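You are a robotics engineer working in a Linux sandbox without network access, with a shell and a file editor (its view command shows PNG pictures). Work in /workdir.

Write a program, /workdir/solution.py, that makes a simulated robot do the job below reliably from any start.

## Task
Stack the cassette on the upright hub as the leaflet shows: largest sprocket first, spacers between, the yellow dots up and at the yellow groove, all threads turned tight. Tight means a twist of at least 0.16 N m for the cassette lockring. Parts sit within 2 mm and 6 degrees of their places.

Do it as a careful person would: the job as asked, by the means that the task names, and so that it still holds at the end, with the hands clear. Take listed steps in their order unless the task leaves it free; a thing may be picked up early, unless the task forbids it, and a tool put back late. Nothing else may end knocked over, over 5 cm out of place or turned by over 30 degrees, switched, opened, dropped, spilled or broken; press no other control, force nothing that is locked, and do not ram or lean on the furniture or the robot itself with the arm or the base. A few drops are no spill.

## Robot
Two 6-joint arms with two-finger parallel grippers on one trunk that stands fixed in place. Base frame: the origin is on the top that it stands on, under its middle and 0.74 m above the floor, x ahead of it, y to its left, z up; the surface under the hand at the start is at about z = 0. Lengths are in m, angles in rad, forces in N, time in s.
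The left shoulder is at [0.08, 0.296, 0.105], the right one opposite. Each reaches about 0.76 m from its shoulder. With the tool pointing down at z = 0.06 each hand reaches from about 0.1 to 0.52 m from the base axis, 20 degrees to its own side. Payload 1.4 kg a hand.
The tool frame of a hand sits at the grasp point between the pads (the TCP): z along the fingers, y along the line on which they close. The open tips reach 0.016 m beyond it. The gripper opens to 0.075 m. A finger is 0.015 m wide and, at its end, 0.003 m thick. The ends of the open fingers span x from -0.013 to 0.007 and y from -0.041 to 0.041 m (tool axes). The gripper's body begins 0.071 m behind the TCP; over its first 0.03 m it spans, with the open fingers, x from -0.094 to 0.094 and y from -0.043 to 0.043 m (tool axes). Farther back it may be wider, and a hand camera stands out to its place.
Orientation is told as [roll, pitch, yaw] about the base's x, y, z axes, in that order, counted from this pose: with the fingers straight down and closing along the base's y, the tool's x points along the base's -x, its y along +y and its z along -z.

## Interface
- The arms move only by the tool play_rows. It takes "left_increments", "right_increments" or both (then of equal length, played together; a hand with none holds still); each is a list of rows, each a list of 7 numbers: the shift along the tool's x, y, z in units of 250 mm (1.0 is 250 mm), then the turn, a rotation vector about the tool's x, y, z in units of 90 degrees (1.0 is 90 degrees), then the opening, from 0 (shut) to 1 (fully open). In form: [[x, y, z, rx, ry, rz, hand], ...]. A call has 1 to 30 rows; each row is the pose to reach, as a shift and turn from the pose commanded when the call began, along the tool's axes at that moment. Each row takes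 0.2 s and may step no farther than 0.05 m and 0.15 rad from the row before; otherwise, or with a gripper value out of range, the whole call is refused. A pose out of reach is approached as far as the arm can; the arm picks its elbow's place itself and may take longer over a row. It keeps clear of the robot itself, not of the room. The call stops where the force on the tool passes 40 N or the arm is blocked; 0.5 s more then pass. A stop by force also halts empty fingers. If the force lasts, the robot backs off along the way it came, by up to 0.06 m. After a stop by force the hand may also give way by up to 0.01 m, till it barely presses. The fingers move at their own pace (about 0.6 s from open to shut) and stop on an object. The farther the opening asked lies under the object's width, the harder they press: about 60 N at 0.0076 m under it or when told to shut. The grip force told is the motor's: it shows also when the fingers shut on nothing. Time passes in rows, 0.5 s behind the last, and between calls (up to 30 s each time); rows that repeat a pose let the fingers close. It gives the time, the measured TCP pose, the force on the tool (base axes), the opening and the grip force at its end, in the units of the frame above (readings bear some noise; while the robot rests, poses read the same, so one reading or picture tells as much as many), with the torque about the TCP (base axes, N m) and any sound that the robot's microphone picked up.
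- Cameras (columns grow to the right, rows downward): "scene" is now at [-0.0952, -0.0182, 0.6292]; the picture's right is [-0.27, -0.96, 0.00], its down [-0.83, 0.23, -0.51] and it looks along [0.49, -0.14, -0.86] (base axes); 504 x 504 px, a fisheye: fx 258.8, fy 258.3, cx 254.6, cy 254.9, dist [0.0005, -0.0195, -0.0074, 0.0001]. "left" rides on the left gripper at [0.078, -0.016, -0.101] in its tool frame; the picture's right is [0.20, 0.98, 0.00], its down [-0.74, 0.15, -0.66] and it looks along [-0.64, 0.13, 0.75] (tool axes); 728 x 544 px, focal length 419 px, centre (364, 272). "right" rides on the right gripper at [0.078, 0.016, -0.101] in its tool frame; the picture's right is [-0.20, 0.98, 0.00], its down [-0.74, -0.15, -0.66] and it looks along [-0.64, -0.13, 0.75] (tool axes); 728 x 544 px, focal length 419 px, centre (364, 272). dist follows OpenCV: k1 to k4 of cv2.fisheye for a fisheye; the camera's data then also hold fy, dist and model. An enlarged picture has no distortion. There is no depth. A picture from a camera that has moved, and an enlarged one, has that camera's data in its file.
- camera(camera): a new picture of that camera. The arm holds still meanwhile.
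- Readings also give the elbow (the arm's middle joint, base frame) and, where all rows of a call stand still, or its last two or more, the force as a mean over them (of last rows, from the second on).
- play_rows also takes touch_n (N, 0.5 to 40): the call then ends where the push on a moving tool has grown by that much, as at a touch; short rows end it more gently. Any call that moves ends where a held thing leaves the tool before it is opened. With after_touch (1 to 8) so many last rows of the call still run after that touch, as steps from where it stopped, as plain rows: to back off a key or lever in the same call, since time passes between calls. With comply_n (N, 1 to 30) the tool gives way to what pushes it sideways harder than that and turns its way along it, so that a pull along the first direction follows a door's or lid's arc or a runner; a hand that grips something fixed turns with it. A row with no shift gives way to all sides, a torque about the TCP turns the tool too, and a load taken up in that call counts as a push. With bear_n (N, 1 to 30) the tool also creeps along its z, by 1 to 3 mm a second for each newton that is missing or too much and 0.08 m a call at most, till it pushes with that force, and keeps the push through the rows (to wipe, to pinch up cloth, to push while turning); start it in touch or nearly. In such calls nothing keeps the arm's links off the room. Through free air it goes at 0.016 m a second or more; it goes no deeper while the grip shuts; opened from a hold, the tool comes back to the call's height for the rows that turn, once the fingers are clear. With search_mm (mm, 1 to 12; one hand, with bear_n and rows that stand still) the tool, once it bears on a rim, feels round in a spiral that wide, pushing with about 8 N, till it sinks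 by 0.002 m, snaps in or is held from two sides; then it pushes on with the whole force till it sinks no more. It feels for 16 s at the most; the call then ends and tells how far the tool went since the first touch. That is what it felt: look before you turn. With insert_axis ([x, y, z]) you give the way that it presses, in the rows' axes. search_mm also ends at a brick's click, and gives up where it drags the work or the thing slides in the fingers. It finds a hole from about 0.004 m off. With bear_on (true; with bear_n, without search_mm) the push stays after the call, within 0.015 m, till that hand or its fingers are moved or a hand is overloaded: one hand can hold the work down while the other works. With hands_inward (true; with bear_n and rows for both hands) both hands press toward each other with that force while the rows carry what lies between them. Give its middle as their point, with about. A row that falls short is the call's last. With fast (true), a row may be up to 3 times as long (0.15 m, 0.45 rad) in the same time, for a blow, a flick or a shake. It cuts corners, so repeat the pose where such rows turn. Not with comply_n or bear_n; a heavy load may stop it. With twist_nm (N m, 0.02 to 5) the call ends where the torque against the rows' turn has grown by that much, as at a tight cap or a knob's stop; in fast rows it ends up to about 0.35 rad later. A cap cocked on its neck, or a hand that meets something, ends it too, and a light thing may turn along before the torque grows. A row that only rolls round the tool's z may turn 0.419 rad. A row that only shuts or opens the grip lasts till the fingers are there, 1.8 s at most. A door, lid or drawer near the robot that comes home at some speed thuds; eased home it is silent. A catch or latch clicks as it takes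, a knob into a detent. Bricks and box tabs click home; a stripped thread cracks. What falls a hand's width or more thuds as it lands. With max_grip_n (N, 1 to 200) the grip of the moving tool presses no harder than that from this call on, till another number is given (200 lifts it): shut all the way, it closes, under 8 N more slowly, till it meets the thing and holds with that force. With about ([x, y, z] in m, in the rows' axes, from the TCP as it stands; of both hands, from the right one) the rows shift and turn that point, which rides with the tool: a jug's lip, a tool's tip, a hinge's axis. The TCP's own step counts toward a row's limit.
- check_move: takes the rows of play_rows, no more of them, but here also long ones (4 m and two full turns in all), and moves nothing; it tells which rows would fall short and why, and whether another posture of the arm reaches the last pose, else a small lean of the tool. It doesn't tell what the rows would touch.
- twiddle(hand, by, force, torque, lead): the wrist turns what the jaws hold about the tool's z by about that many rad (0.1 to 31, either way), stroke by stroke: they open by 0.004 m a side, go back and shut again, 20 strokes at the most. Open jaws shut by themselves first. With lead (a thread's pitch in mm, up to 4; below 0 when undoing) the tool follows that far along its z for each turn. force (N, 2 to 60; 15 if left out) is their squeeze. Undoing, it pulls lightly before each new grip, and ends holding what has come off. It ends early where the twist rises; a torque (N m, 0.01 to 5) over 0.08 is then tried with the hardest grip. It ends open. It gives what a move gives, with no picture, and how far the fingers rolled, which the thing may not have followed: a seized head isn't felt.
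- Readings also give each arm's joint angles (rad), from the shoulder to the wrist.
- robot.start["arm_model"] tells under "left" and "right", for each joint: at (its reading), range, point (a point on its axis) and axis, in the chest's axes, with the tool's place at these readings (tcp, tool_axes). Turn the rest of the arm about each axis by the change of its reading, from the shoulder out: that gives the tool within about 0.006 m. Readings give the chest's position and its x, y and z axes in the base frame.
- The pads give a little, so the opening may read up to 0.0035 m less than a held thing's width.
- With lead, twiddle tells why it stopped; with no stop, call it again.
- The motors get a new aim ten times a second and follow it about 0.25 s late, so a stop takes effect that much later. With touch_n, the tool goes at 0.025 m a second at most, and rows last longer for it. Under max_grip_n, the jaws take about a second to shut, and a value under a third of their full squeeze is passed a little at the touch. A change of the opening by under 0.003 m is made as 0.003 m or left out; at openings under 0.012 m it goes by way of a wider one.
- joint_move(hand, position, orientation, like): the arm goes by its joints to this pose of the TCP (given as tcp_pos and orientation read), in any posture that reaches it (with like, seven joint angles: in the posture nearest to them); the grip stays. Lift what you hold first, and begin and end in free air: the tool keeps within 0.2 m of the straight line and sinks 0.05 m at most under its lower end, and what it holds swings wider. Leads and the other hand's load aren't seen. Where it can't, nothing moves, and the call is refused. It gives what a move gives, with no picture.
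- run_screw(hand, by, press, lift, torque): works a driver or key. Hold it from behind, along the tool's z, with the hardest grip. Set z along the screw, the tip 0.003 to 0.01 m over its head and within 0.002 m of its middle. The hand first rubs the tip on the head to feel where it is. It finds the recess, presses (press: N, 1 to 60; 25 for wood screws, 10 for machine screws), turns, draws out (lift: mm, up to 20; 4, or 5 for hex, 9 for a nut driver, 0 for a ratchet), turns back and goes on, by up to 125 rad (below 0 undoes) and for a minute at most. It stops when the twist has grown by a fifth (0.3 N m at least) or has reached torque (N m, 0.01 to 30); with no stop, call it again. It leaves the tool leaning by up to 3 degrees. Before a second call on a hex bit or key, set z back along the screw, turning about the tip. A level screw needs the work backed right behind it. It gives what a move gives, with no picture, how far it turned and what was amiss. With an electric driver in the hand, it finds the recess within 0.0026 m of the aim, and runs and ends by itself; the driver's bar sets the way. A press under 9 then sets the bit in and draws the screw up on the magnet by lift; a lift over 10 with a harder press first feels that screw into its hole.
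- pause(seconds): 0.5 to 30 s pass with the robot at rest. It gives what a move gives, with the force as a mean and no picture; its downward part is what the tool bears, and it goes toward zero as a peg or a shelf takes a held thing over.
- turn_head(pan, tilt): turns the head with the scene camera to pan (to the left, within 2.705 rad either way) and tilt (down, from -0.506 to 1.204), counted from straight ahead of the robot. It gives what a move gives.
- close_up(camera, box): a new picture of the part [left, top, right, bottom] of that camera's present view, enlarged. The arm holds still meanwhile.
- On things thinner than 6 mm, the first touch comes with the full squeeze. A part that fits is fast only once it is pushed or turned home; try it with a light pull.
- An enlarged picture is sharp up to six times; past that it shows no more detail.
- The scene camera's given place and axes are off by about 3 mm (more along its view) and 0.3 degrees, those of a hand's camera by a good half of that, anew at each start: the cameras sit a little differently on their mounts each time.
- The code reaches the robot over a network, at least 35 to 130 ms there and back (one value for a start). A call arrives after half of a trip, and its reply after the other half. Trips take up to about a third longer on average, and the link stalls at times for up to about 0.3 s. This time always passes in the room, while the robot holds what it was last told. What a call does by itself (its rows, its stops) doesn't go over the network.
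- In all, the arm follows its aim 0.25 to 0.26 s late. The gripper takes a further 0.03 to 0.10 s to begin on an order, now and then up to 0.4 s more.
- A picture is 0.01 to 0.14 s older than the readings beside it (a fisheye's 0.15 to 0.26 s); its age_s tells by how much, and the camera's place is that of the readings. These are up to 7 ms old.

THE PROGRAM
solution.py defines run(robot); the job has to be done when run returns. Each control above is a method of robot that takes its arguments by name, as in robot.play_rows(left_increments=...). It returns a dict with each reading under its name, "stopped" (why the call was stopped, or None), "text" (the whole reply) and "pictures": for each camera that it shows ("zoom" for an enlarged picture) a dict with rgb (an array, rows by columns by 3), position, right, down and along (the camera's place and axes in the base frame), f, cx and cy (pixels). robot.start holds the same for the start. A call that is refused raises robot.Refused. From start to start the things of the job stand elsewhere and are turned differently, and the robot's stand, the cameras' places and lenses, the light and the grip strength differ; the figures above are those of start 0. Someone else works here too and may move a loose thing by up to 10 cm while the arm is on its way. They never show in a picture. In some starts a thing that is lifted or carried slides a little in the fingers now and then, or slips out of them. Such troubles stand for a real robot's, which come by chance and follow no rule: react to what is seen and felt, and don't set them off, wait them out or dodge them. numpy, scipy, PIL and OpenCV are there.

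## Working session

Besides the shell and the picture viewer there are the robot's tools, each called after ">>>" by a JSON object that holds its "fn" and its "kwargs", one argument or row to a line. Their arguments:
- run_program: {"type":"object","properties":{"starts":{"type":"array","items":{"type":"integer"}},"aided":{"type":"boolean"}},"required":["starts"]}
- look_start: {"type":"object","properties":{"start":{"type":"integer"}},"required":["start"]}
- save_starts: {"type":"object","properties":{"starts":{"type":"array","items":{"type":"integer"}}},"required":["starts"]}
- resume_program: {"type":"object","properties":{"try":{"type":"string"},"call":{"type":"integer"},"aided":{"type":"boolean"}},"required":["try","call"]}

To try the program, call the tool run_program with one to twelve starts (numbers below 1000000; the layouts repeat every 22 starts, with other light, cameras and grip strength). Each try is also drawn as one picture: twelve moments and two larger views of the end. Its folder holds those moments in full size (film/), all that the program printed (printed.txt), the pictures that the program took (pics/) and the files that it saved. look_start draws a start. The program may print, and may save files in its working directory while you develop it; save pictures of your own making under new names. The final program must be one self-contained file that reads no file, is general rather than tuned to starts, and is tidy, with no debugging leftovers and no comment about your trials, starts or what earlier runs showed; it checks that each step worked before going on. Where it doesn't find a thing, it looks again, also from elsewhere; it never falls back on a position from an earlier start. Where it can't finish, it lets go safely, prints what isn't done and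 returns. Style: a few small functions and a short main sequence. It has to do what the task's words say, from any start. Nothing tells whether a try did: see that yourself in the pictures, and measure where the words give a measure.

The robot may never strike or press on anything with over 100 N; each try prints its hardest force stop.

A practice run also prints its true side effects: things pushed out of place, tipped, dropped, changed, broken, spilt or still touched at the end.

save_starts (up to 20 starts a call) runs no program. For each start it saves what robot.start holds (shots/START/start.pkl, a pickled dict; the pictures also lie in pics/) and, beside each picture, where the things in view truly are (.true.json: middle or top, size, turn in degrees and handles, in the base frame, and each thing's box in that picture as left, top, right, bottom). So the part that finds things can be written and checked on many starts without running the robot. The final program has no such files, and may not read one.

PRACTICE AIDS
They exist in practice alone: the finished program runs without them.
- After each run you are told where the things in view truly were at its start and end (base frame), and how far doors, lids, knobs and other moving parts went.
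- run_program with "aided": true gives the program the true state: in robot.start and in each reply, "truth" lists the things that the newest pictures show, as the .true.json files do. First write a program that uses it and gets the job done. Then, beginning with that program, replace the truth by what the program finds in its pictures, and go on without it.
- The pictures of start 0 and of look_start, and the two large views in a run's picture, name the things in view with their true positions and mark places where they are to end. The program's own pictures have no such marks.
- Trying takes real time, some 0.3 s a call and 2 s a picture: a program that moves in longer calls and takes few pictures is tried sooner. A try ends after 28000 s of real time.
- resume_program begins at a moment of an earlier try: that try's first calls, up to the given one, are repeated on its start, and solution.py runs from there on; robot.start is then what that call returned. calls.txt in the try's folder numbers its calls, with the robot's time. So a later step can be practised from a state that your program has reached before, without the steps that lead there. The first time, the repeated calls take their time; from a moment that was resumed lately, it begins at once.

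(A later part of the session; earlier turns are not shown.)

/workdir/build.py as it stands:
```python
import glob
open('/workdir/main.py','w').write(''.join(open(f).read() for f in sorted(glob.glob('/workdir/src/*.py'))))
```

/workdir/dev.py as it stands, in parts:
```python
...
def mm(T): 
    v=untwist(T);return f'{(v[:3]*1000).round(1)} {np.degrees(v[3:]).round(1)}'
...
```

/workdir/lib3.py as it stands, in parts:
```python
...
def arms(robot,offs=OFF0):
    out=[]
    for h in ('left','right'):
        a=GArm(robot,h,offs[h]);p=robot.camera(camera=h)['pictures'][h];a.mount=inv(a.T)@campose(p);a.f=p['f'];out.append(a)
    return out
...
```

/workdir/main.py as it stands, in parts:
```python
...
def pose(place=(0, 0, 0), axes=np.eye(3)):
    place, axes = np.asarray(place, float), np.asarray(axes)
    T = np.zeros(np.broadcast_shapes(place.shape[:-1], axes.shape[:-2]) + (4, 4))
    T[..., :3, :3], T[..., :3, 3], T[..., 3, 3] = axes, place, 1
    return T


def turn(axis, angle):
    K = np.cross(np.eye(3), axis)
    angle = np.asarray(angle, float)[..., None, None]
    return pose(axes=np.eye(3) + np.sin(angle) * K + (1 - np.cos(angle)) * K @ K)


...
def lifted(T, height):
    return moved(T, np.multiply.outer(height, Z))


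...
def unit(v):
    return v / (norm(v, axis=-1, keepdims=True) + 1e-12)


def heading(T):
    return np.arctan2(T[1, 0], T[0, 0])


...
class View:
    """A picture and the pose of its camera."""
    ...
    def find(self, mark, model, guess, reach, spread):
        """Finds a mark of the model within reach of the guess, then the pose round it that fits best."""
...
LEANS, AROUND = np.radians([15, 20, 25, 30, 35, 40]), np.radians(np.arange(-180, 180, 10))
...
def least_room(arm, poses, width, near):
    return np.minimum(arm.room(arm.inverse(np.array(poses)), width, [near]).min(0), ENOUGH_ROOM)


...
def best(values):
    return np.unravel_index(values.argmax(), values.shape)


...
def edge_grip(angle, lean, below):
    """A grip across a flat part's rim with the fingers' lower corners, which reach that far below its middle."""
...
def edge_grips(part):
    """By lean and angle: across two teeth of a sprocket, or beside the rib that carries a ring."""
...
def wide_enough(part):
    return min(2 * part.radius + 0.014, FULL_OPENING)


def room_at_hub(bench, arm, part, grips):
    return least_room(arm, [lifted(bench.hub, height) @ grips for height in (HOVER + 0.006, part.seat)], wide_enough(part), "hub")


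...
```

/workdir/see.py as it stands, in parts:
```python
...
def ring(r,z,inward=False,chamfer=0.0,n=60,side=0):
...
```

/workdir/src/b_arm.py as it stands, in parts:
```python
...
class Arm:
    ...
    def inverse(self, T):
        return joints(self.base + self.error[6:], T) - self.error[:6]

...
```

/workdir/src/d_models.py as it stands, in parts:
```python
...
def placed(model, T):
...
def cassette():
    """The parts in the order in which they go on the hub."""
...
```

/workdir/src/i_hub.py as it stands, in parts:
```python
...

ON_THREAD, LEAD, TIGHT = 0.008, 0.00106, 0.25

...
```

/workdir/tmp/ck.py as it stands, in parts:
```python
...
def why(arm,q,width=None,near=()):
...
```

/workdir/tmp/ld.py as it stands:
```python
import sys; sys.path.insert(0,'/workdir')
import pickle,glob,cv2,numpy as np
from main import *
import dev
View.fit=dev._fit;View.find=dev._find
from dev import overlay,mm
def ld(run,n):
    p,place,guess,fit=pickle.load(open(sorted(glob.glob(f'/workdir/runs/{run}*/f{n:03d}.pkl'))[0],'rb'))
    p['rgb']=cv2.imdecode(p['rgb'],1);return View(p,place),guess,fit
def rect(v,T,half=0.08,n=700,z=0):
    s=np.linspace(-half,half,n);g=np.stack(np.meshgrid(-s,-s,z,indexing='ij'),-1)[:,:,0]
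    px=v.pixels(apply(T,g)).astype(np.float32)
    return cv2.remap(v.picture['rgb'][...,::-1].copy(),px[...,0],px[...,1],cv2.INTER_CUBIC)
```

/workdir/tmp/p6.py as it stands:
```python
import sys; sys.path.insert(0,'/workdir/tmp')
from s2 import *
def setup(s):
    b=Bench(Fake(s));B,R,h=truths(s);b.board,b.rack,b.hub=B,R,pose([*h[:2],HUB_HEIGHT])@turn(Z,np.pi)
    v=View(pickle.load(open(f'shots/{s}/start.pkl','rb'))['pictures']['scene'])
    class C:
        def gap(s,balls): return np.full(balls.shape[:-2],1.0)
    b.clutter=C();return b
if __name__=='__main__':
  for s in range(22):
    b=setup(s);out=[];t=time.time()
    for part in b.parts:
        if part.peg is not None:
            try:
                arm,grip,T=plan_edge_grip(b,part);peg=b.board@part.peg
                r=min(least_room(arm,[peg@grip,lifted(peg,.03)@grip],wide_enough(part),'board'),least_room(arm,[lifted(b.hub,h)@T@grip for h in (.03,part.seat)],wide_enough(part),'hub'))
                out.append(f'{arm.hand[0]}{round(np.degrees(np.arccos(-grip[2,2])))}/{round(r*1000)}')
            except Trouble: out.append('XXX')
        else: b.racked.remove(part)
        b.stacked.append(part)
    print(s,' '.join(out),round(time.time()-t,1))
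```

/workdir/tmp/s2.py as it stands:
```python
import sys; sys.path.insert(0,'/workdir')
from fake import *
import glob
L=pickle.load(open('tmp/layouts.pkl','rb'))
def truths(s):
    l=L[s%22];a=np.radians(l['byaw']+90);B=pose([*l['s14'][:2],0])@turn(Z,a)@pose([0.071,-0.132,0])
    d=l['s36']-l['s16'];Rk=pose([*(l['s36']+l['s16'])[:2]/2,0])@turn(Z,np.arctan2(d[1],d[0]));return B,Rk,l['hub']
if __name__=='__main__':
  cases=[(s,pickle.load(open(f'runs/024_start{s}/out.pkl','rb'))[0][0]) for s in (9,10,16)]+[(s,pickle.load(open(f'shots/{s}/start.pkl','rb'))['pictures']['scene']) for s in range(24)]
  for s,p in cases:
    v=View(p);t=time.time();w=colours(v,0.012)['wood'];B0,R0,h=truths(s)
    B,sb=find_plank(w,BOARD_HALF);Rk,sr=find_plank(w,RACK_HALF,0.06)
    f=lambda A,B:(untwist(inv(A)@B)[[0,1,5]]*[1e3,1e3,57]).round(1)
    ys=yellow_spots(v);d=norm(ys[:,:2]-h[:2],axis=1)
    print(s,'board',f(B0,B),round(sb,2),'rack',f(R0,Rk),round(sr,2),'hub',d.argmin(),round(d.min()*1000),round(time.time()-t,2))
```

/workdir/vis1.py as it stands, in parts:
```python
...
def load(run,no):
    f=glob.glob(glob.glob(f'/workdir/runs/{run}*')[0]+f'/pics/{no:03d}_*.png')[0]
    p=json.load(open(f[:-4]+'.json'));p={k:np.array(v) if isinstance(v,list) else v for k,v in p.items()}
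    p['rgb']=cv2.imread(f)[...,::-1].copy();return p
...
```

```bash
cd /workdir && grep -v "let_go" runs/039_start2/log.txt | cut -c1-210; cat tmp/dry0.txt
```

```text
[555 0s 1r] plan the 11 tooth sprocket right lean 25 head -90 turn 0 0.0
[557 1161s 4r] f090 spot_flat share 0.58 off [ 5.1 -0.7 -0.2] [ 0.7 -1.3 -0.5] at [ 201.1 -326.1   23.8]
[563 1171s 12r] f091 line_up share 0.57 off [-0.5  0.8  0.6] [ 0.3 -0.6 -0.6] at [307.8  18.5 187.6]
[563 1171s 13r] f092 find_hub_again share 0.62 off [ 2.1  0.  -0.5] [-0.5  0.2  1.1] at [304.9  19.  161.5]
[569 1179s 18r] rim 0.9
[574 1186s 28r]   wiggle 1 part [-0.5 -0.8 -0.5] [-0.6  0.6 -0.2] aim [ 0.8 -0.1 -1.4] [-0.2  0.2  0.1] F [1.2, 1.5, 1.1] w 47.3
[574 1186s 28r] slip_on -> -0.5 depth -0.2
[580 1198s 44r] f093 find_stacked share 0.68 off [-0.1 -0.  -0.7] [ 0.1 -0.1 -0.2] at [307.1  19.  160.1]
[580 1198s 44r] STACKED the 11 tooth sprocket [ 0.  -0.  -0.5] [ 0.1 -0.1 -0.2]
[580 1198s 44r] plan the lockring right lean 25 head -70 turn -20 0.5
[582 1203s 47r] f094 spot_flat share 0.82 off [ 4.  -4.5  1.7] [-1.  -0.1 -4.2] at [ 190.2 -415.1   28.6]
[589 1214s 55r] f095 line_up share 0.71 off [-0.1  0.8  0.8] [-1.  -0.1 -1.9] at [308.5  17.9 193.5]
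[589 1214s 55r] f096 find_hub_again share 0.72 off [ 1.9 -0.7 -0.4] [-0.3 -0.4  0.1] at [305.1  19.7 161.6]
[594 1222s 60r]   wiggle 1 part [-0.7 -0.9  8.2] [-0.4  0.4 -0.1] aim [-0.2 -0.5  4.9] [-0.2 -0.   0.1] F [2.2, 1.6, 4.1] w 38.5
[595 1228s 65r] stroke False part [ 0.6 -0.2  6.8] [ -0.4  -0.9 -79.7] M [0.08, -0.03, 0.1] w 38.5
[597 1232s 67r] start_thread right P [305.8  18.1 182.7] lag [ 0.9 -0.7  0.5] [ 0.1 -0.1 -0.1] F [3.1, 5.7, 4.0] w 38.5 52.5
[602 1239s 72r] f097 spot_flat share 0.66 off [ 0.9  1.  -0.9] [-0.8 -0.5  0.6] at [306.4  17.5 168.4]
[608 1251s 79r] stroke False part [0.4 0.9 6.1] [ -0.7  -0.2 -79.4] M [0.07, -0.06, 0.09] w 38.5
[613 1258s 84r] f098 spot_flat share 0.7 off [0.6 0.1 0. ] [-0.8 -0.5  3.9] at [305.8  17.5 168.4]
[621 1271s 92r] stroke False part [1.  0.8 6.1] [ -0.4  -0.1 -79.4] M [0.13, -0.1, 0.0] w 38.7
[626 1279s 97r] f099 spot_flat share 0.67 off [-0.6 -0.2 -0.3] [-0.9 -0.5 -0.6] at [306.4  17.6 168. ]
[632 1290s 106r] stroke False part [0.5 0.7 5.7] [ -0.2  -0.  -79.7] M [0.24, -0.13, 0.1] w 38.5
[637 1298s 110r] f100 spot_flat share 0.7 off [-0.1  0.2 -0.1] [-0.9 -0.5  2.3] at [306.5  17.4 167.9]
[641 1307s 118r] stroke False part [0.9 0.7 6. ] [ -0.3  -0.4 -80. ] M [0.0, 0.28, 0.08] w 38.5
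[646 1314s 122r] f101 spot_flat share 0.71 off [ 0.2  0.1 -0.4] [-0.9 -0.5 -3. ] at [306.3  17.3 167.6]
[652 1326s 130r] stroke False part [1.2 0.6 5.5] [ -0.4  -0.1 -79.8] M [0.01, 0.0, 0.09] w 38.7
[657 1333s 135r] f102 spot_flat share 0.7 off [ 0.7 -0.5  0.1] [-0.9 -0.4 -0.3] at [305.7  17.8 167.6]
[661 1342s 141r] stroke False part [0.5 0.4 5.3] [ -0.5  -0.1 -79.8] M [0.04, 0.01, 0.09] w 38.5
[666 1350s 146r] f103 spot_flat share 0.76 off [-1.   0.2 -0.3] [-0.9 -0.4  2.2] at [306.7  17.7 167.3]
[671 1360s 154r] stroke False part [-0.7  2.1  5.5] [ -0.5  -0.2 -79.8] M [0.03, -0.05, 0.07] w 38.5
[676 1368s 160r] f104 spot_flat share 0.71 off [ 0.1  0.1 -0.5] [-0.9 -0.5 -2.5] at [306.5  17.6 166.8]
[682 1379s 169r] stroke False part [0.3 1.4 4.5] [ -0.3  -0.4 -79.1] M [-0.35, 0.07, 0.04] w 38.7
[687 1387s 174r] f105 spot_flat share 0.72 off [-0.  -0.2  0.1] [-0.9 -0.4  1.1] at [306.5  17.7 166.9]
[691 1396s 182r] stroke False part [0.1 1.6 4.9] [ -0.1  -0.4 -79.7] M [0.27, -0.18, 0.03] w 38.5
[696 1404s 187r] f106 spot_flat share 0.73 off [ 1.  -0.9 -0.4] [-0.9 -0.4  3.7] at [305.5  18.6 166.5]
[705 1417s 204r] stroke False part [-0.3  0.3  4.6] [ -0.7  -0.2 -79.5] M [-0.35, 0.1, 0.07] w 38.5
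[710 1425s 210r] f107 spot_flat share 0.71 off [-1.3  1.1 -0.2] [-0.9 -0.5 -1.2] at [306.8  17.5 166.3]
[715 1436s 317r] stroke False part [0.8 1.1 4.4] [  0.1  -0.5 -79.5] M [0.17, -0.02, 0.09] w 38.7
[720 1443s 338r] f108 spot_flat share 0.72 off [ 0.6 -0.3 -0.5] [-0.8 -0.5  2. ] at [306.2  17.8 165.7]
[730 1458s 418r] stroke False part [0.8 1.5 3.7] [ -0.4  -0.2 -79.5] M [-0.12, -0.09, 0.11] w 38.5
[735 1465s 445r] f109 spot_flat share 0.73 off [ 0.3 -0.1  0.1] [-0.9 -0.5 -2.3] at [306.   17.9 165.9]
[742 1478s 552r] stroke False part [0.2 0.9 3.9] [ -0.5  -0.1 -79.3] M [-0.42, 0.1, 0.05] w 38.5
[747 1486s 577r] f110 spot_flat share 0.71 off [-0.3 -0.  -0.3] [-0.8 -0.5  0.5] at [306.3  17.9 165.6]
[754 1498s 707r] stroke False part [0.8 1.  3.5] [ -0.3  -0.4 -79.7] M [0.03, 0.16, 0.11] w 38.7
[759 1506s 732r] f111 spot_flat share 0.7 off [-0.3  0.4 -0.3] [-0.9 -0.4  3.5] at [306.6  17.5 165.3]
[764 1516s 843r] stroke False part [0.  0.5 3.3] [ -0.6  -0.  -79.2] M [0.02, 0.0, 0.08] w 38.5
[769 1524s 865r] f112 spot_flat share 0.71 off [ 0.  -0.  -0.3] [-0.8 -0.5 -0.8] at [306.6  17.5 164.9]
[773 1534s 966r] stroke False part [0.3 1.3 2.9] [ -0.3  -0.4 -79.4] M [-0.06, 0.09, 0.05] w 38.7
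[778 1542s 984r] f113 spot_flat share 0.72 off [-0.1  0.  -0.2] [-0.9 -0.4  2.3] at [306.7  17.5 164.8]
[785 1559s 1118r]   !! play_rows stopped in row 28 (right hand): the torque grew by the amount asked; the commanded pose is now the measured one []
[785 1559s 1118r] stroke True part [0.3 1.3 3. ] [ -0.1  -0.3 -76.6] M [0.08, 0.06, -0.08] w 38.5
[790 1566s 1130r] f114 spot_flat share 0.69 off [ 0.6 -0.1 -0.2] [-0.9 -0.5  1.1] at [306.1  17.6 164.6]
[794 1572s 1167r]   !! play_rows stopped in row 3 (right hand): the torque grew by the amount asked; the commanded pose is now the measured one []
[794 1572s 1167r] stroke True part [1.4 0.6 2.7] [-0.6  0.1 -5.5] M [0.04, 0.08, -0.09] w 38.5
[798 1576s 1182r] CHECKPOINT tight call 798
[800 1576s 1184r] f115 spot_flat share 0.73 off [ 0.7  0.8 -1.6] [-0.8 -0.4  3. ] at [306.2  18.2 164.4]
[805 1581s 1226r] over 2 part [ 0.6 -0.4 -0.2] [ 0.  -0.  -0.7] aim [-0.2  0.2 -0.1] [ 0. -0. -2.] F [1.3, 0.9, 1.5] M [-0.06, 0.08, 0.23] w 38.5
[806 1582s 1239r] over 4 part [ 0.4 -0.3 -0.2] [-0.   0.  -2.1] aim [-0.2  0.2 -0.1] [ 0. -0. -4.] F [1.0, 0.6, 2.1] M [-0.15, 0.13, 0.22] w 38.5
[807 1583s 1252r] over 6 part [ 0.3 -0.3 -0.2] [-0.1  0.  -4. ] aim [-0.2  0.2 -0.1] [ 0. -0. -6.] F [1.4, 0.8, 1.7] M [-0.08, 0.15, 0.27] w 38.5
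[808 1584s 1264r] over 8 part [ 0.5 -0.6 -0.1] [-0.1 -0.  -6. ] aim [-0.2  0.2 -0.1] [ 0. -0. -8.] F [2.4, 0.8, 2.2] M [-0.01, 0.09, 0.36] w 38.5
[810 1586s 1278r] over 10 part [ 0.4 -0.5 -0.1] [-0.1  0.  -7.8] aim [-0.2  0.2 -0.1] [  0.  -0. -10.] F [1.1, 0.6, 1.6] M [-0.05, 0.1, 0.25] w 38.5
[811 1587s 1289r] over 12 part [ 0.5 -0.7 -0.4] [-0.1  0.2 -9.3] aim [-0.2  0.2 -0.1] [  0.  -0. -12.] F [-1.2, -3.5, -4.4] M [0.23, 0.16, 0.55] w 38.5
[812 1588s 1300r] over 14 part [0.3 0.1 0. ] [  0.    0.4 -10.7] aim [-0.2  0.2 -0.1] [  0.  -0. -14.] F [2.0, -0.2, 2.4] M [0.1, 0.15, 0.61] w 38.5
[813 1589s 1311r] over 16 part [0.1 0.5 0.1] [  0.2   0.3 -12.9] aim [-0.2  0.2 -0.1] [  0.  -0. -16.] F [-1.8, -3.8, -2.6] M [-0.04, -0.05, 0.53] w 38.5
[815 1590s 1327r] over 18 part [0.1 1.1 0.3] [  0.3   0.2 -14.9] aim [-0.2  0.2 -0.1] [  0.  -0. -18.] F [0.8, 0.5, 1.1] M [-0.04, 0.01, 0.49] w 38.5
[816 1591s 1339r] over 20 part [0.3 0.8 0.3] [  0.3   0.2 -16.2] aim [-0.2  0.2 -0.1] [  0.  -0. -20.] F [1.6, -1.5, 1.3] M [0.03, 0.19, 0.64] w 38.5
[817 1592s 1351r] over 22 part [0.8 0.4 0.2] [  0.4   0.3 -17.8] aim [-0.2  0.2 -0.1] [  0.  -0. -22.] F [3.5, 3.6, 1.9] M [-0.05, 0.14, 0.8] w 38.5
[818 1593s 1364r] over 24 part [-0.1  0.5  0.2] [  0.    0.5 -19.5] aim [-0.2  0.2 -0.1] [  0.  -0. -24.] F [1.8, 0.5, 2.1] M [-0.06, 0.28, 0.71] w 38.5
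[820 1594s 1379r] over 26 part [-0.  -0.3  0.2] [  0.    0.5 -21.2] aim [-0.2  0.2 -0.1] [  0.  -0. -26.] F [2.7, 0.0, 1.3] M [-0.05, 0.19, 0.79] w 38.5
[821 1595s 1394r] over 28 part [-0.3 -1.   0.1] [ -0.4   0.5 -23.7] aim [-0.2  0.2 -0.1] [  0.  -0. -28.] F [2.5, 0.4, 1.2] M [-0.01, 0.12, 0.64] w 38.5
[822 1596s 1406r] over 30 part [-1.  -2.6  0.2] [ -0.4   0.4 -27. ] aim [-0.2  0.2 -0.1] [  0.  -0. -30.] F [1.4, 0.1, -0.3] M [0.08, 0.16, 0.46] w 38.3
[823 1598s 1418r] over 32 part [-1.3 -3.   0.4] [ -0.6   0.2 -28.6] aim [-0.2  0.2 -0.1] [  0.  -0. -32.] F [1.2, -0.6, -2.3] M [0.12, 0.11, 0.61] w 38.3
[825 1599s 1436r] over 34 part [-1.4 -3.3  0.2] [ -0.6   0.4 -30.3] aim [-0.2  0.2 -0.1] [  0.  -0. -34.] F [1.0, -0.6, -1.7] M [0.13, 0.14, 0.63] w 38.3
[826 1600s 1455r] over 36 part [-1.9 -3.9  0.3] [ -0.7   0.4 -32.3] aim [-0.2  0.2 -0.1] [  0.  -0. -36.] F [2.4, 0.2, 1.1] M [-0.02, 0.06, 0.6] w 38.3
[827 1601s 1477r] over 38 part [-2.7 -4.6  0.6] [ -0.8   0.3 -35.7] aim [-0.2  0.2 -0.1] [  0.  -0. -38.] F [0.8, -0.9, -1.7] M [0.09, 0.07, 0.35] w 37.4
[833 1613s 1508r] f116 find_stacked share 0.93 off [2.1 0.2 1.3] [-0.2  0.1  1.9] at [304.8  18.7 167.3]
[833 1613s 1508r] STACKED the lockring [-0.   0.  -1.2] [-0.2  0.1  1.9]
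0  l r l r l r l r l r l r l r r r l r r lock r 90 lean30 rows 3561 41s
1  ~r r ~r r l[the 28 tooth sprocket: the right arm finds no free way @['park', 'travel', 'route']] r ~l r ~l r ~l r ~l r [the 14 tooth sprocket: no hand can take the 14 tooth sprocket from the board to the hub @['<lambda>', '<lambda>', 'fetch_pegged', 'plan_edge_grip']] r r r r lock r 110 lean25 rows 3572 38s
2  ~r l l r l r l r l r l r l r l r r r r lock r 90 lean25 rows 3599 49s
3  l r ~l r ~l r l r l r l r l r r r r r r lock r 110 lean25 rows 3580 30s
4  ~~~~r r ~l r ~l r l r l r l r l r r r r r r lock r 110 lean25 rows 3580 32s
5  ~l r ~l r l r l r l [spacer 5: no hand can take spacer 5 from the board to the hub @['<lambda>', '<lambda>', 'fetch_pegged', 'plan_edge_grip']] l r l r l r r r r lock r 110 lean25 rows 3378 28s
6  ~l r ~l r l r l r l r l r l r r r r r r lock r 110 lean25 rows 3451 30s
7  ~l r ~l r ~l r ~l r ~l r ~l r ~l r [the 14 tooth sprocket: no hand can take the 14 tooth sprocket from the board to the hub @['<lambda>', '<lambda>', 'fetch_pegged', 'plan_edge_grip']] r r r r lock r 110 lean25 rows 3522 37s
8  ~l r ~l r l r l r l r l r l r r r r r r lock r 110 lean25 rows 3487 28s
9  l l l l l r l r l r l r l r l r l r l lock r 80 lean35 rows 3677 45s
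10  ~l r ~l r ~l r l r ~l r l r l r r r r r r lock r 110 lean25 rows 3479 27s
11  l r ~l r ~l r ~l r l r l r l r r r r r r lock r 110 lean25 rows 3601 30s
12  l r l r l r l r l r l r l r r r r r r lock r 110 lean25 rows 3395 28s
13  ~r r l r l r l r l r l r l r [the 14 tooth sprocket: no hand can take the 14 tooth sprocket from the board to the hub @['<lambda>', '<lambda>', 'fetch_pegged', 'plan_edge_grip']] r r r r lock r 110 lean25 rows 3326 29s
14  ~l r l r l r l r l r l r l r r r r r r lock r 110 lean25 rows 3452 28s
15  ~r r ~~r r ~r r ~l r ~l r ~l r ~l r r r r r r lock r 110 lean25 rows 3966 35s
16  r r r r r r r r ~~l r ~~l r ~~l r r r r r r lock r 100 lean25 rows 3626 32s
17  ~l r ~l r l r l r l r l r ~l r r r l r r lock r 90 lean25 rows 3626 33s
18  ~l r r r ~l r ~l r ~l r ~l r ~l r [the 14 tooth sprocket: no hand can take the 14 tooth sprocket from the board to the hub @['<lambda>', '<lambda>', 'fetch_pegged', 'plan_edge_grip']] r r r r lock r 110 lean25 rows 3523 28s
19  ~l r l r l r l r l r l r l r r r r r r lock r 110 lean25 rows 3483 24s
20  ~l r ~l r l r l r ~l r l r l r l r l r r lock r 90 lean25 rows 3702 24s
21  ~l r ~l r l r l r ~l [spacer 5: no hand can take spacer 5 from the board to the hub @['<lambda>', '<lambda>', 'fetch_pegged', 'plan_edge_grip']] r r r r l r r r r lock r 110 lean25 rows 3439 23s
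```

```bash
cd /workdir/tmp && ls ../runs/039_start2/pics | tail -16 | tr '\n' ' ' && cat > l2.py <<'E'
from ld import *
import json
P=cassette();ring=P[-1];c11=P[-2]
v0,g,f=ld('039',115)
fs=sorted(glob.glob('../runs/039_start2/pics/*_zoom.png'))[-7:-1]
ims=[]
for fn in fs:
    p=json.load(open(fn[:-4]+'.json'));p['rgb']=cv2.imread(fn)[...,::-1].copy()
    v=View(p)
    if fn==fs[0]: E=v0.place@inv(v.place)
    v=View(p,E@v.place)
    def near(e):
        def ne(eye):
            p,a,o=e(eye);k=(p[:,:2]@unit(eye[:2]))>0.008;return p[k],a[k],o[k]
        return ne
    mod=[]
    for q in (P[-2],P[-4],P[-6],P[-8]):
        mod+=placed([(q.model[0][0],near(q.model[0][1]))],pose(q.seat*Z))
    hub=pose(f[:3,3]-0.004*Z)@turn(Z,np.pi)
    s=v.find(mod,mod,hub,0.004,[0.002]*3+[0.02]*3)
    r=v.find(ring.model,ring.model,lifted(s.place,0.004),0.003,[0.002]*3+[0.02,0.02,0.06])
    print(fn[-12:],round(s.share,2),round(r.share,2),mm(inv(s.place)@r.place),np.degrees(heading(inv(s.place)@r.place))%7.5)
    ims.append(cv2.resize(cv2.imread(fn),None,fx=.6,fy=.6))
cv2.imwrite('a.png',np.vstack([np.hstack(ims[:3]),np.hstack(ims[3:])]))
E
python3 -W ignore l2.py
cat > w1.py <<'E'
from ck import *
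from p6 import setup
import os;os.chdir('/workdir')
for s,i in ((1,14),(7,14),(13,14),(18,14),(5,9),(21,9)):
    b=setup(s)
    for part in b.parts[:i]:
        if part in b.racked: b.racked.remove(part)
        b.stacked.append(part)
    part=b.parts[i];grips=edge_grips(part);peg=b.board@part.peg;turns=turn(Z,[0] if part.teeth else AROUND)
    print(s,part.name,'peg',peg[:3,3],np.degrees(heading(peg)).round(),'hub',b.hub[:3,3])
    for arm in b.arms:
        at_peg=least_room(arm,[peg@grips,lifted(peg,.03)@grips],wide_enough(part),'board');at_hub=room_at_hub(b,arm,part,turns[:,None,None]@grips)
        val=np.minimum(at_peg,at_hub);k=best(val);g=grips[k[1:]]
        print('  ',arm.hand,'best',val.max().round(4),'peg only',at_peg.max().round(4),'hub only',at_hub.max().round(4),'lean',np.degrees(LEANS[k[1]]).round(),'head',np.degrees(np.arctan2(g[1,2],g[0,2])).round())
        for T,n in ((peg@g,'board'),(lifted(peg,.03)@g,'board'),(lifted(b.hub,.03)@turns[k[0]]@g,'hub')): print('      ',arm.inverse(T).round(2),why(arm,arm.inverse(T),wide_enough(part),[n]))
E
python3 -W ignore w1.py
```

```text
852_zoom.json 852_zoom.png 862_zoom.json 862_zoom.png 867_zoom.json 867_zoom.png 872_zoom.json 872_zoom.png 877_zoom.json 877_zoom.png 882_zoom.json 882_zoom.png 887_zoom.json 887_zoom.png 896_zoom.json 896_zoom.png 862_zoom.png 0.25 0.72 [ 0.3 -0.1  3.2] [ 0.3  0.3 -4.6] 2.924037658209503
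867_zoom.png 0.41 0.68 [-0.   0.8  4.2] [-1.8  0.1 -4.7] 2.7495135425399537
872_zoom.png 0.44 0.71 [0.  0.8 3.9] [-0.3 -0.3 -3. ] 4.488398119942828
877_zoom.png 0.44 0.69 [-0.1  1.2  4.2] [-0.6  0.4  0.5] 0.5115822242468678
882_zoom.png 0.4 0.69 [0.1 0.6 3.7] [ 0.1 -0.7  1.4] 1.412637979316826
887_zoom.png 0.44 0.69 [0.5 0.9 4.1] [ 0.5 -0.3  1.1] 1.113402422054294Traceback (most recent call last):
  File "/workdir/tmp/w1.py", line 2, in <module>
    from p6 import setup
  File "/workdir/tmp/p6.py", line 2, in <module>
    from s2 import *
  File "/workdir/tmp/s2.py", line 4, in <module>
    L=pickle.load(open('tmp/layouts.pkl','rb'))
                  ~~~~^^^^^^^^^^^^^^^^^^^^^^^^
FileNotFoundError: [Errno 2] No such file or directory: 'tmp/layouts.pkl'
```

```bash
cd /workdir && sed -i 's/0.008, 0.00106, 0.25/0.008, 0.00106, 0.35/' src/i_hub.py && python3 build.py && sed -i 's/^from p6 import setup/import os;os.chdir("\/workdir");from p6 import setup/' tmp/w1.py && cd tmp && python3 -W ignore w1.py
```

```text
1 the 14 tooth sprocket peg [ 0.18  -0.34   0.025] -171.0 hub [ 0.31  -0.185  0.162]
   left best -0.01 peg only -0.01 hub only 0.02 lean 15.0 head -0.0
       [-1.38  1.29  0.24  1.62 -0.26  1.6 ] (np.float64(-10.0), [('cam/flange', -13.4), ('play', -11.5), ('fing/room', -5.0), ('fing/other', -1.2)])
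       [-1.38  1.25  0.24  1.66 -0.26  1.6 ] (np.float64(-10.0), [('play', -13.5), ('cam/flange', -10.3), ('cam/hub', -9.3), ('fing/other', -0.5)])
       [-1.09  1.    0.24  2.03 -0.23  2.07] (np.float64(-10.0), [('play', -68.7), ('fing/hub', -2.4), ('fing/flange', 31.3), ('hand/hub', 56.3)])
   right best 0.0011 peg only 0.0033 hub only 0.02 lean 15.0 head -154.0
       [-0.34 -0.63  2.58  1.04  0.21 -0.93] (np.float64(1.1), [('fing/board', -5.0), ('fing/upper', 1.1), ('hand/upper', 6.9), ('cam/upper', 22.9)])
       [-0.34 -0.65  2.47  1.17  0.21 -0.93] (np.float64(2.5), [('fing/upper', 2.5), ('hand/upper', 17.9), ('fing/board', 24.6), ('cam/upper', 33.0)])
       [ 0.43 -0.02  1.51  1.39  0.   -0.02] (np.float64(26.6), [('play', 26.6), ('fing/hub', 36.0), ('upper/board', 56.0), ('upper/room', 69.0)])
7 the 14 tooth sprocket peg [ 0.188 -0.321  0.025] 179.0 hub [ 0.31  -0.185  0.162]
   left best -0.01 peg only -0.01 hub only 0.02 lean 15.0 head -0.0
       [-1.36  1.29  0.24  1.67 -0.26  1.8 ] (np.float64(-10.0), [('cam/flange', -26.0), ('fore/other', -15.9), ('play', -15.5), ('cam/hub', -9.5)])
       [-1.36  1.24  0.24  1.72 -0.26  1.8 ] (np.float64(-10.0), [('cam/flange', -25.3), ('play', -22.1), ('fore/other', -17.3), ('cam/hub', -12.3)])
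       [-1.09  1.    0.24  2.03 -0.23  2.07] (np.float64(-10.0), [('play', -68.7), ('fing/hub', -2.4), ('fing/flange', 31.3), ('hand/hub', 56.3)])
   right best 0.0006 peg only 0.011 hub only 0.02 lean 15.0 head -129.0
       [-0.18 -0.61  2.57  1.05  0.23 -1.05] (np.float64(0.6), [('fing/board', -5.0), ('fing/upper', 0.6), ('hand/upper', 9.4), ('fing/room', 24.6)])
       [-0.18 -0.62  2.45  1.18  0.23 -1.05] (np.float64(1.9), [('fing/upper', 1.9), ('hand/upper', 20.2), ('fing/board', 24.6), ('fing/hub', 44.4)])
       [ 0.43 -0.01  1.5   1.42  0.12 -0.46] (np.float64(22.2), [('play', 22.2), ('fing/hub', 36.0), ('upper/board', 64.1), ('upper/room', 69.0)])
13 the 14 tooth sprocket peg [ 0.181 -0.279  0.025] -169.0 hub [ 0.31  -0.085  0.162]
   left best -0.0056 peg only -0.0009 hub only 0.02 lean 40.0 head 77.0
       [-1.33  0.85  1.07  0.54 -0.18  0.21] (np.float64(-5.6), [('fing/other', -14.0), ('fing/board', -4.7), ('hand/other', 5.1), ('fing/room', 25.3)])
       [-1.33  0.84  0.97  0.65 -0.18  0.21] (np.float64(3.4), [('fing/other', -10.0), ('hand/other', 11.8), ('fing/board', 25.3), ('fore/other', 38.0)])
       [-0.86  0.46  1.    1.22 -0.55  0.81] (np.float64(52.8), [('fing/hub', 36.6), ('play', 52.8), ('upper/room', 69.0), ('fing/flange', 74.0)])
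   right best 0.0008 peg only 0.0008 hub only 0.02 lean 15.0 head 154.0
       [ 0.18 -0.69  2.6   0.99 -0.11  0.42] (np.float64(0.8), [('fing/board', -5.0), ('cam/upper', 0.8), ('hand/upper', 11.0), ('fing/upper', 20.3)])
       [ 0.18 -0.7   2.49  1.11 -0.11  0.42] (np.float64(8.2), [('cam/upper', 8.2), ('fing/upper', 21.4), ('hand/upper', 21.6), ('fing/board', 24.6)])
       [ 0.72  0.25  1.19  1.59 -0.24  1.15] (np.float64(2.2), [('play', -3.4), ('fing/hub', 36.0), ('upper/board', 61.0), ('upper/room', 69.0)])
18 the 14 tooth sprocket peg [ 0.169 -0.358  0.025] -175.0 hub [ 0.31  -0.185  0.162]
   left best -0.01 peg only -0.01 hub only 0.02 lean 15.0 head -0.0
       [-1.4   1.3   0.24  1.62 -0.26  1.65] (np.float64(-10.0), [('play', -11.5), ('fing/other', -6.6), ('cam/flange', -6.0), ('fing/room', -5.0)])
       [-1.4   1.26  0.24  1.66 -0.26  1.65] (np.float64(-10.0), [('play', -14.3), ('fing/other', -6.8), ('cam/hub', -5.4), ('cam/flange', -4.4)])
       [-1.09  1.    0.24  2.03 -0.23  2.07] (np.float64(-10.0), [('play', -68.7), ('fing/hub', -2.4), ('fing/flange', 31.3), ('hand/hub', 56.3)])
   right best -0.0048 peg only 0.0046 hub only 0.02 lean 15.0 head -154.0
       [-0.51 -0.64  2.58  1.07  0.23 -1.03] (np.float64(-4.8), [('fing/board', -5.0), ('fing/upper', -4.8), ('hand/upper', 3.4), ('fing/room', 24.6)])
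       [-0.51 -0.65  2.47  1.19  0.23 -1.03] (np.float64(-3.3), [('fing/upper', -3.3), ('hand/upper', 14.9), ('fing/board', 24.6), ('fing/foot', 39.3)])
       [ 0.43 -0.02  1.51  1.39  0.   -0.02] (np.float64(26.6), [('play', 26.6), ('fing/hub', 36.0), ('upper/board', 54.8), ('upper/room', 69.0)])
5 spacer 5 peg [ 0.354 -0.195  0.027] 6.0 hub [ 0.31  -0.085  0.162]
   left best -0.01 peg only -0.01 hub only 0.02 lean 15.0 head -180.0
       [-1.03  1.26  0.24  1.75 -0.24  2.02] (np.float64(-10.0), [('play', -27.6), ('hand/flange', -26.0), ('hand/hub', -23.8), ('fing/hub', -16.0)])
       [-1.03  1.21  0.24  1.8  -0.24  2.02] (np.float64(-10.0), [('play', -34.7), ('hand/hub', -25.8), ('hand/flange', -21.2), ('fing/hub', -16.0)])
       [-0.99  0.92  0.24  2.13 -0.22  2.17] (np.float64(-10.0), [('play', -84.2), ('fing/hub', 0.8), ('fing/flange', 41.4), ('fing/upper', 56.4)])
   right best -0.0016 peg only -0.0016 hub only 0.02 lean 40.0 head 50.0
       [ 0.16 -0.12  2.37  0.37  0.49 -0.69] (np.float64(-1.6), [('fing/board', -2.5), ('fing/hub', -1.6), ('hand/hub', 9.5), ('cam/board', 15.2)])
       [ 0.16 -0.17  2.28  0.51  0.49 -0.69] (np.float64(9.6), [('fing/hub', 9.6), ('fing/board', 27.5), ('hand/hub', 29.3), ('cam/board', 45.2)])
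       [ 0.66 -0.23  1.82  0.87  0.14 -0.16] (np.float64(69.0), [('fing/hub', 32.3), ('upper/room', 69.0), ('fing/flange', 73.9), ('upper/board', 81.4)])
21 spacer 5 peg [ 0.341 -0.202  0.027] 13.0 hub [ 0.31  -0.085  0.162]
   left best -0.01 peg only -0.01 hub only 0.02 lean 15.0 head -180.0
       [-1.06  1.26  0.24  1.72 -0.25  1.87] (np.float64(-10.0), [('hand/flange', -26.0), ('play', -22.5), ('hand/hub', -19.1), ('fing/hub', -16.0)])
       [-1.06  1.21  0.24  1.77 -0.25  1.87] (np.float64(-10.0), [('play', -29.6), ('hand/hub', -26.0), ('hand/flange', -20.3), ('fing/hub', -16.0)])
       [-0.99  0.92  0.24  2.13 -0.22  2.17] (np.float64(-10.0), [('play', -84.2), ('fing/hub', 0.8), ('fing/flange', 41.4), ('fing/upper', 56.4)])
   right best 0.0013 peg only 0.0013 hub only 0.02 lean 40.0 head 50.0
       [ 0.11 -0.13  2.36  0.47  0.57 -0.86] (np.float64(1.3), [('fing/board', -2.5), ('fing/hub', 1.3), ('hand/hub', 15.2), ('cam/board', 15.2)])
       [ 0.11 -0.17  2.27  0.61  0.57 -0.86] (np.float64(20.0), [('fing/hub', 20.0), ('fing/board', 27.5), ('hand/hub', 38.2), ('cam/board', 45.2)])
       [ 0.66 -0.23  1.82  0.87  0.14 -0.16] (np.float64(69.0), [('fing/hub', 32.3), ('upper/room', 69.0), ('fing/flange', 73.9), ('upper/board', 75.2)])
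```

```bash
cd /workdir/tmp && cat > w2.py <<'E'
from ck import *
import os;os.chdir("/workdir");from p6 import setup
import main
main.LEANS=LEANS=np.radians(np.arange(0,50,5)+0.01)
for s,i in ((1,14),(7,14),(13,14),(18,14),(4,14),(10,14),(5,9),(21,9)):
    b=setup(s)
    for part in b.parts[:i]:
        if part in b.racked: b.racked.remove(part)
        b.stacked.append(part)
    part=b.parts[i];peg=b.board@part.peg
    A=np.radians(np.arange(-180,180,10));grips=edge_grip(A,LEANS[:,None],0.0025) if not part.teeth else edge_grips(part)
    print(s,part.name,'peg',peg[:3,3],np.degrees(heading(peg)).round(),'hub',b.hub[:3,3])
    arm=b.arms[1];w=2*part.radius+0.01
    at_peg=least_room(arm,[peg@grips,lifted(peg,.03)@grips],w,'board');at_hub=room_at_hub(b,arm,part,grips)
    hd=np.degrees(np.arctan2(grips[-1,:,1,2],grips[-1,:,0,2])).round().astype(int)
    keep=(at_peg.max(0)>-0.004)
    print('     ',' '.join(f'{h:7d}' for h in hd[keep]))
    for l,r,h in zip(LEANS,at_peg,at_hub): print(f'{np.degrees(l):5.0f}',' '.join(f'{a*1000:3.0f}/{c*1000:3.0f}' for a,c in zip(r[keep],h[keep])))
E
python3 -W ignore w2.py
```

```text
1 the 14 tooth sprocket peg [ 0.18  -0.34   0.025] -171.0 hub [ 0.31  -0.185  0.162]
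           51      77     103     129    -154    -129    -154    -129      51      77     103     129
    0  -2/-10   2/-10  19/-10   7/-10  16/-10   0/-10  16/-10   0/-10  -2/-10   2/-10  19/-10   7/-10
    5  -3/-10  -1/-10  14/-10   6/-10  11/  3  -2/  3  11/  3  -2/  3  -3/-10  -1/-10  14/-10   6/-10
   10  -4/-10  -3/-10   9/-10   3/-10   7/ 13  -4/ 10   7/ 13  -4/ 10  -4/-10  -3/-10   9/-10   3/-10
   15 -13/-10  -5/-10   4/-10   0/-10   2/ 20  -5/ 20   2/ 20  -5/ 20 -13/-10  -5/-10   4/-10   0/-10
   20 -15/-10  -6/-10   1/-10  -1/-10  -1/ 20  -5/ 20  -1/ 20  -5/ 20 -15/-10  -6/-10   1/-10  -1/-10
   25 -18/-10  -6/-10  -3/-10  -0/-10  -3/ 20  -5/ 20  -3/ 20  -5/ 20 -18/-10  -6/-10  -3/-10  -0/-10
   30 -10/-10  -7/-10  -7/-10  -7/-10  -6/ 20  -5/ 20  -6/ 20  -5/ 20 -10/-10  -7/-10  -7/-10  -7/-10
   35 -10/-10  -7/-10 -11/-10 -13/-10  -9/ 20  -5/ 20  -9/ 20  -5/ 20 -10/-10  -7/-10 -11/-10 -13/-10
   40 -10/-10  -7/-10 -14/-10 -19/-10 -12/ 20 -10/ 20 -12/ 20 -10/ 20 -10/-10  -7/-10 -14/-10 -19/-10
   45 -10/-10 -10/-10 -16/-10 -22/-10 -13/ 20 -10/ 20 -13/ 20 -10/ 20 -10/-10 -10/-10 -16/-10 -22/-10
7 the 14 tooth sprocket peg [ 0.188 -0.321  0.025] 179.0 hub [ 0.31  -0.185  0.162]
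           77     103     129     154    -129    -103    -129    -103      77     103     129     154
    0   0/-10   8/-10  20/-10  -0/-10   7/-10  -3/-10   7/-10  -3/-10   0/-10   8/-10  20/-10  -0/-10
    5   0/-10   5/-10  20/-10  -3/-10  10/  3   0/-10  10/  3   0/-10   0/-10   5/-10  20/-10  -3/-10
   10  -8/-10   2/-10  17/-10  -7/  5   6/ 10  -1/  4   6/ 10  -1/  4  -8/-10   2/-10  17/-10  -7/  5
   15 -16/-10  -1/-10  12/-10 -11/ 12   2/ 20  -1/ 10   2/ 20  -1/ 10 -16/-10  -1/-10  12/-10 -11/ 12
   20 -15/-10  -3/-10   6/-10 -13/ 19  -1/ 20  -1/ 17  -1/ 20  -1/ 17 -15/-10  -3/-10   6/-10 -13/ 19
   25 -17/-10  -4/-10   0/-10 -12/ 20  -3/ 20   0/ 20  -3/ 20   0/ 20 -17/-10  -4/-10   0/-10 -12/ 20
   30 -24/-10  -5/-10  -5/-10 -11/ 20  -5/ 20   1/ 20  -5/ 20   1/ 20 -24/-10  -5/-10  -5/-10 -11/ 20
   35 -10/-10  -6/-10 -10/-10 -17/ 20  -7/ 20   2/ 20  -7/ 20   2/ 20 -10/-10  -6/-10 -10/-10 -17/ 20
   40 -10/-10  -7/-10 -14/-10 -20/ 20  -9/ 20 -10/ 20  -9/ 20 -10/ 20 -10/-10  -7/-10 -14/-10 -20/ 20
   45 -10/-10 -10/-10 -17/-10 -21/ 20 -10/ 20 -10/ 20 -10/ 20 -10/ 20 -10/-10 -10/-10 -17/-10 -21/ 20
13 the 14 tooth sprocket peg [ 0.181 -0.279  0.025] -169.0 hub [ 0.31  -0.085  0.162]
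          103     129     154    -129    -103    -129    -103     103     129     154
    0  -2/-10  15/-10   6/-10  14/-10  -3/-10  14/-10  -3/-10  -2/-10  15/-10   6/-10
    5  -5/-10  10/-10   5/-10   8/-10  -5/-10   8/-10  -5/-10  -5/-10  10/-10   5/-10
   10  -7/-10   5/-10   3/-10   4/  6  -7/  4   4/  6  -7/  4  -7/-10   5/-10   3/-10
   15  -9/-10   1/-10   1/  2  -1/ 20  -9/ 15  -1/ 20  -9/ 15  -9/-10   1/-10   1/  2
   20  -9/-10  -3/-10   0/  4  -4/ 20  -9/ 20  -4/ 20  -9/ 20  -9/-10  -3/-10   0/  4
   25 -10/-10  -6/-10  -3/  7  -7/ 20  -9/ 20  -7/ 20  -9/ 20 -10/-10  -6/-10  -3/  7
   30 -10/-10 -10/-10 -10/ 11 -10/ 20  -9/ 20 -10/ 20  -9/ 20 -10/-10 -10/-10 -10/ 11
   35 -10/-10 -14/-10 -17/ 14 -13/ 20  -9/ 20 -13/ 20  -9/ 20 -10/-10 -14/-10 -17/ 14
   40 -10/-10 -17/-10 -22/ 17 -16/ 20 -10/ 20 -16/ 20 -10/ 20 -10/-10 -17/-10 -22/ 17
   45 -10/-10 -19/-10 -25/ 19 -17/ 20 -10/ 20 -17/ 20 -10/ 20 -10/-10 -19/-10 -25/ 19
18 the 14 tooth sprocket peg [ 0.169 -0.358  0.025] -175.0 hub [ 0.31  -0.185  0.162]
           77     103     129    -154    -154      77     103     129
    0   2/-10  19/-10  -3/-10   9/-10   9/-10   2/-10  19/-10  -3/-10
    5  -2/-10  16/-10  -5/-10   5/  3   5/  3  -2/-10  16/-10  -5/-10
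   10  -5/-10  10/-10  -7/-10   0/ 13   0/ 13  -5/-10  10/-10  -7/-10
   15  -7/-10   5/-10 -10/-10  -4/ 20  -4/ 20  -7/-10   5/-10 -10/-10
   20  -9/-10  -0/-10 -11/-10  -6/ 20  -6/ 20  -9/-10  -0/-10 -11/-10
   25 -10/-10  -6/-10  -9/-10  -8/ 20  -8/ 20 -10/-10  -6/-10  -9/-10
   30 -11/-10 -11/-10 -13/-10 -11/ 20 -11/ 20 -11/-10 -11/-10 -13/-10
   35 -12/-10 -15/-10 -18/-10 -13/ 20 -13/ 20 -12/-10 -15/-10 -18/-10
   40 -13/-10 -19/-10 -21/-10 -15/ 20 -15/ 20 -13/-10 -19/-10 -21/-10
   45 -10/-10 -22/-10 -24/-10 -16/ 20 -16/ 20 -10/-10 -22/-10 -24/-10
4 the 14 tooth sprocket peg [ 0.191 -0.361  0.025] 178.0 hub [ 0.31  -0.185  0.162]
           51      77     103     129    -154    -129    -103    -154    -129    -103      51      77     103     129
    0  11/-10  17/-10  20/-10  20/-10  20/-10  20/-10  15/-10  20/-10  20/-10  15/-10  11/-10  17/-10  20/-10  20/-10
    5  10/-10  15/-10  20/-10  20/-10  20/  3  17/  3  14/-10  20/  3  17/  3  14/-10  10/-10  15/-10  20/-10  20/-10
   10  10/-10  11/-10  20/-10  18/-10  20/ 13  15/ 10  13/  4  20/ 13  15/ 10  13/  4  10/-10  11/-10  20/-10  18/-10
   15   5/-10   2/-10  19/-10  14/-10  20/ 20  13/ 20  13/ 10  20/ 20  13/ 20  13/ 10   5/-10   2/-10  19/-10  14/-10
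   20  -0/-10  -2/-10  16/-10  12/-10  18/ 20  12/ 20  14/ 17  18/ 20  12/ 20  14/ 17  -0/-10  -2/-10  16/-10  12/-10
   25 -10/-10  -8/-10  13/-10  11/-10  15/ 20  11/ 20  14/ 20  15/ 20  11/ 20  14/ 20 -10/-10  -8/-10  13/-10  11/-10
   30 -10/-10 -14/-10  10/-10  10/-10  10/ 20  10/ 20 -10/ 20  10/ 20  10/ 20 -10/ 20 -10/-10 -14/-10  10/-10  10/-10
   35 -10/-10 -11/-10   7/-10   3/-10   5/ 20  10/ 20 -10/ 20   5/ 20  10/ 20 -10/ 20 -10/-10 -11/-10   7/-10   3/-10
   40 -10/-10  -0/-10   5/-10  -3/-10  -5/ 20   9/ 20 -10/ 20  -5/ 20   9/ 20 -10/ 20 -10/-10  -0/-10   5/-10  -3/-10
   45 -10/-10 -10/-10   3/-10  -7/-10 -14/ 20 -10/ 20 -10/ 20 -14/ 20 -10/ 20 -10/ 20 -10/-10 -10/-10   3/-10  -7/-10
10 the 14 tooth sprocket peg [ 0.177 -0.354  0.025] 179.0 hub [ 0.31  -0.185  0.162]
           51      77     103     129    -154    -129    -103    -154    -129    -103      51      77     103     129
    0  -3/-10   3/-10  18/-10  14/-10  16/-10   4/-10   0/-10  16/-10   4/-10   0/-10  -3/-10   3/-10  18/-10  14/-10
    5  -4/-10   0/-10  13/-10  13/-10  16/  3   1/  3  -1/-10  16/  3   1/  3  -1/-10  -4/-10   0/-10  13/-10  13/-10
   10  -4/-10  -1/-10   9/-10  10/-10  11/ 13  -1/ 10  -2/  4  11/ 13  -1/ 10  -2/  4  -4/-10  -1/-10   9/-10  10/-10
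   15  -4/-10  -3/-10   4/-10   7/-10   7/ 20  -3/ 20  -2/ 10   7/ 20  -3/ 20  -2/ 10  -4/-10  -3/-10   4/-10   7/-10
   20  -3/-10  -3/-10   1/-10   6/-10   3/ 20  -4/ 20  -2/ 17   3/ 20  -4/ 20  -2/ 17  -3/-10  -3/-10   1/-10   6/-10
   25 -10/-10  -3/-10  -1/-10   2/-10  -0/ 20  -4/ 20  -1/ 20  -0/ 20  -4/ 20  -1/ 20 -10/-10  -3/-10  -1/-10   2/-10
   30 -10/-10  -5/-10  -4/-10  -5/-10  -5/ 20  -4/ 20 -10/ 20  -5/ 20  -4/ 20 -10/ 20 -10/-10  -5/-10  -4/-10  -5/-10
   35 -10/-10  -4/-10  -7/-10 -12/-10  -9/ 20  -5/ 20 -10/ 20  -9/ 20  -5/ 20 -10/ 20 -10/-10  -4/-10  -7/-10 -12/-10
   40 -10/-10 -10/-10 -10/-10 -17/-10 -12/ 20  -5/ 20 -10/ 20 -12/ 20  -5/ 20 -10/ 20 -10/-10 -10/-10 -10/-10 -17/-10
   45 -10/-10 -10/-10 -11/-10 -21/-10 -18/ 20 -10/ 20 -10/ 20 -18/ 20 -10/ 20 -10/ 20 -10/-10 -10/-10 -11/-10 -21/-10
5 spacer 5 peg [ 0.354 -0.195  0.027] 6.0 hub [ 0.31  -0.085  0.162]
         -110    -100     -20     -10      20      30      40      50      60      70      80      90     100     110
    0   2/-10  -4/-10   0/-10  -1/-10 -11/-10 -11/-10 -18/-10 -24/-10 -24/-10 -24/-10 -24/-10 -24/-10 -24/-10 -24/-10
    5 -10/-10 -11/-10  -6/-10  -5/-10 -11/-10 -12/-10 -18/-10 -23/-10 -26/-10 -26/-10 -26/-10 -26/-10 -26/-10 -26/-10
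   10 -10/  4 -20/  4 -10/-10  -8/-10 -10/-10 -11/-10 -15/-10 -18/-10 -21/-10 -25/-10 -25/-10 -25/-10 -23/-10 -22/-10
   15 -10/ 18 -25/ 14 -11/-10 -12/-10  -8/-10 -10/-10 -14/-10 -14/-10 -16/-10 -17/-10 -18/-10 -17/-10 -15/-10 -15/-10
   20 -10/ 20 -10/ 20 -15/-10 -14/-10  -7/-10 -11/-10 -14/-10 -15/-10 -15/-10 -15/-10 -15/-10 -15/-10 -14/-10 -14/-10
   25 -10/ 20 -10/ 20 -18/-10 -16/-10  -6/-10  -9/-10 -12/-10 -14/-10 -14/-10 -14/-10 -14/-10 -11/-10  -9/-10  -8/-10
   30 -10/ 20 -10/ 20 -19/-10 -16/-10  -5/-10  -6/-10  -9/-10 -10/-10 -10/-10 -10/-10  -7/-10  -5/-10  -0/-10   1/-10
   35 -10/ 20 -10/ 20 -16/-10 -14/-10  -4/-10  -3/-10  -5/-10  -6/-10  -5/-10  -3/-10  -1/-10   3/-10   9/-10  10/-10
   40 -10/ 20 -10/ 20 -17/-10 -15/-10  -2/-10  -1/-10  -1/-10  -1/-10  -0/-10   2/-10   6/-10  12/-10  15/-10  11/-10
   45 -10/ 20 -10/ 20 -22/-10 -18/-10   0/-10   0/-10   1/-10   2/-10   3/-10   3/-10   3/-10   3/-10   3/-10 -10/-10
21 spacer 5 peg [ 0.341 -0.202  0.027] 13.0 hub [ 0.31  -0.085  0.162]
          -40     -30     -20       0      10      20      30      40      50      60      70      80      90     100
    0  -3/-10   3/-10  -0/-10  -7/-10  -9/-10 -12/-10 -19/-10 -24/-10 -24/-10 -24/-10 -24/-10 -24/-10 -24/-10 -24/-10
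    5  -9/-10  -1/-10  -4/-10  -8/-10  -8/-10 -11/-10 -18/-10 -23/-10 -26/-10 -26/-10 -26/-10 -26/-10 -26/-10 -26/-10
   10 -16/-10  -4/-10  -7/-10  -8/-10  -6/-10 -10/-10 -15/-10 -19/-10 -21/-10 -25/-10 -25/-10 -24/-10 -21/-10 -22/-10
   15 -20/-10  -8/-10  -9/-10  -8/-10  -6/-10 -10/-10 -14/-10 -14/-10 -15/-10 -16/-10 -16/-10 -15/-10 -14/-10 -14/-10
   20 -14/-10 -12/-10 -11/-10  -7/-10  -5/-10 -12/-10 -14/-10 -15/-10 -15/-10 -15/-10 -15/-10 -15/-10 -13/-10 -14/-10
   25 -17/-10 -15/-10 -13/-10  -6/-10  -4/-10  -9/-10 -12/-10 -14/-10 -14/-10 -14/-10 -13/-10 -10/-10  -4/-10  -8/-10
   30 -19/-10 -16/-10 -12/-10  -4/-10  -3/-10  -6/-10  -8/-10 -10/-10  -9/-10  -8/-10  -6/-10  -2/-10   5/-10   0/-10
   35 -16/-10 -15/-10 -11/-10  -4/-10  -2/-10  -3/-10  -4/-10  -4/-10  -3/-10  -2/-10   2/-10   7/-10  14/-10   9/-10
   40 -15/-10 -14/-10 -11/-10  -3/-10  -0/-10  -1/-10  -1/-10   0/-10   2/-10   5/-10  10/-10  15/-10  15/-10  15/-10
   45 -21/-10 -18/-10 -13/-10  -1/-10   1/-10   1/-10   3/-10   3/-10   3/-10   3/-10   3/-10   3/-10   3/-10 -10/-10
```

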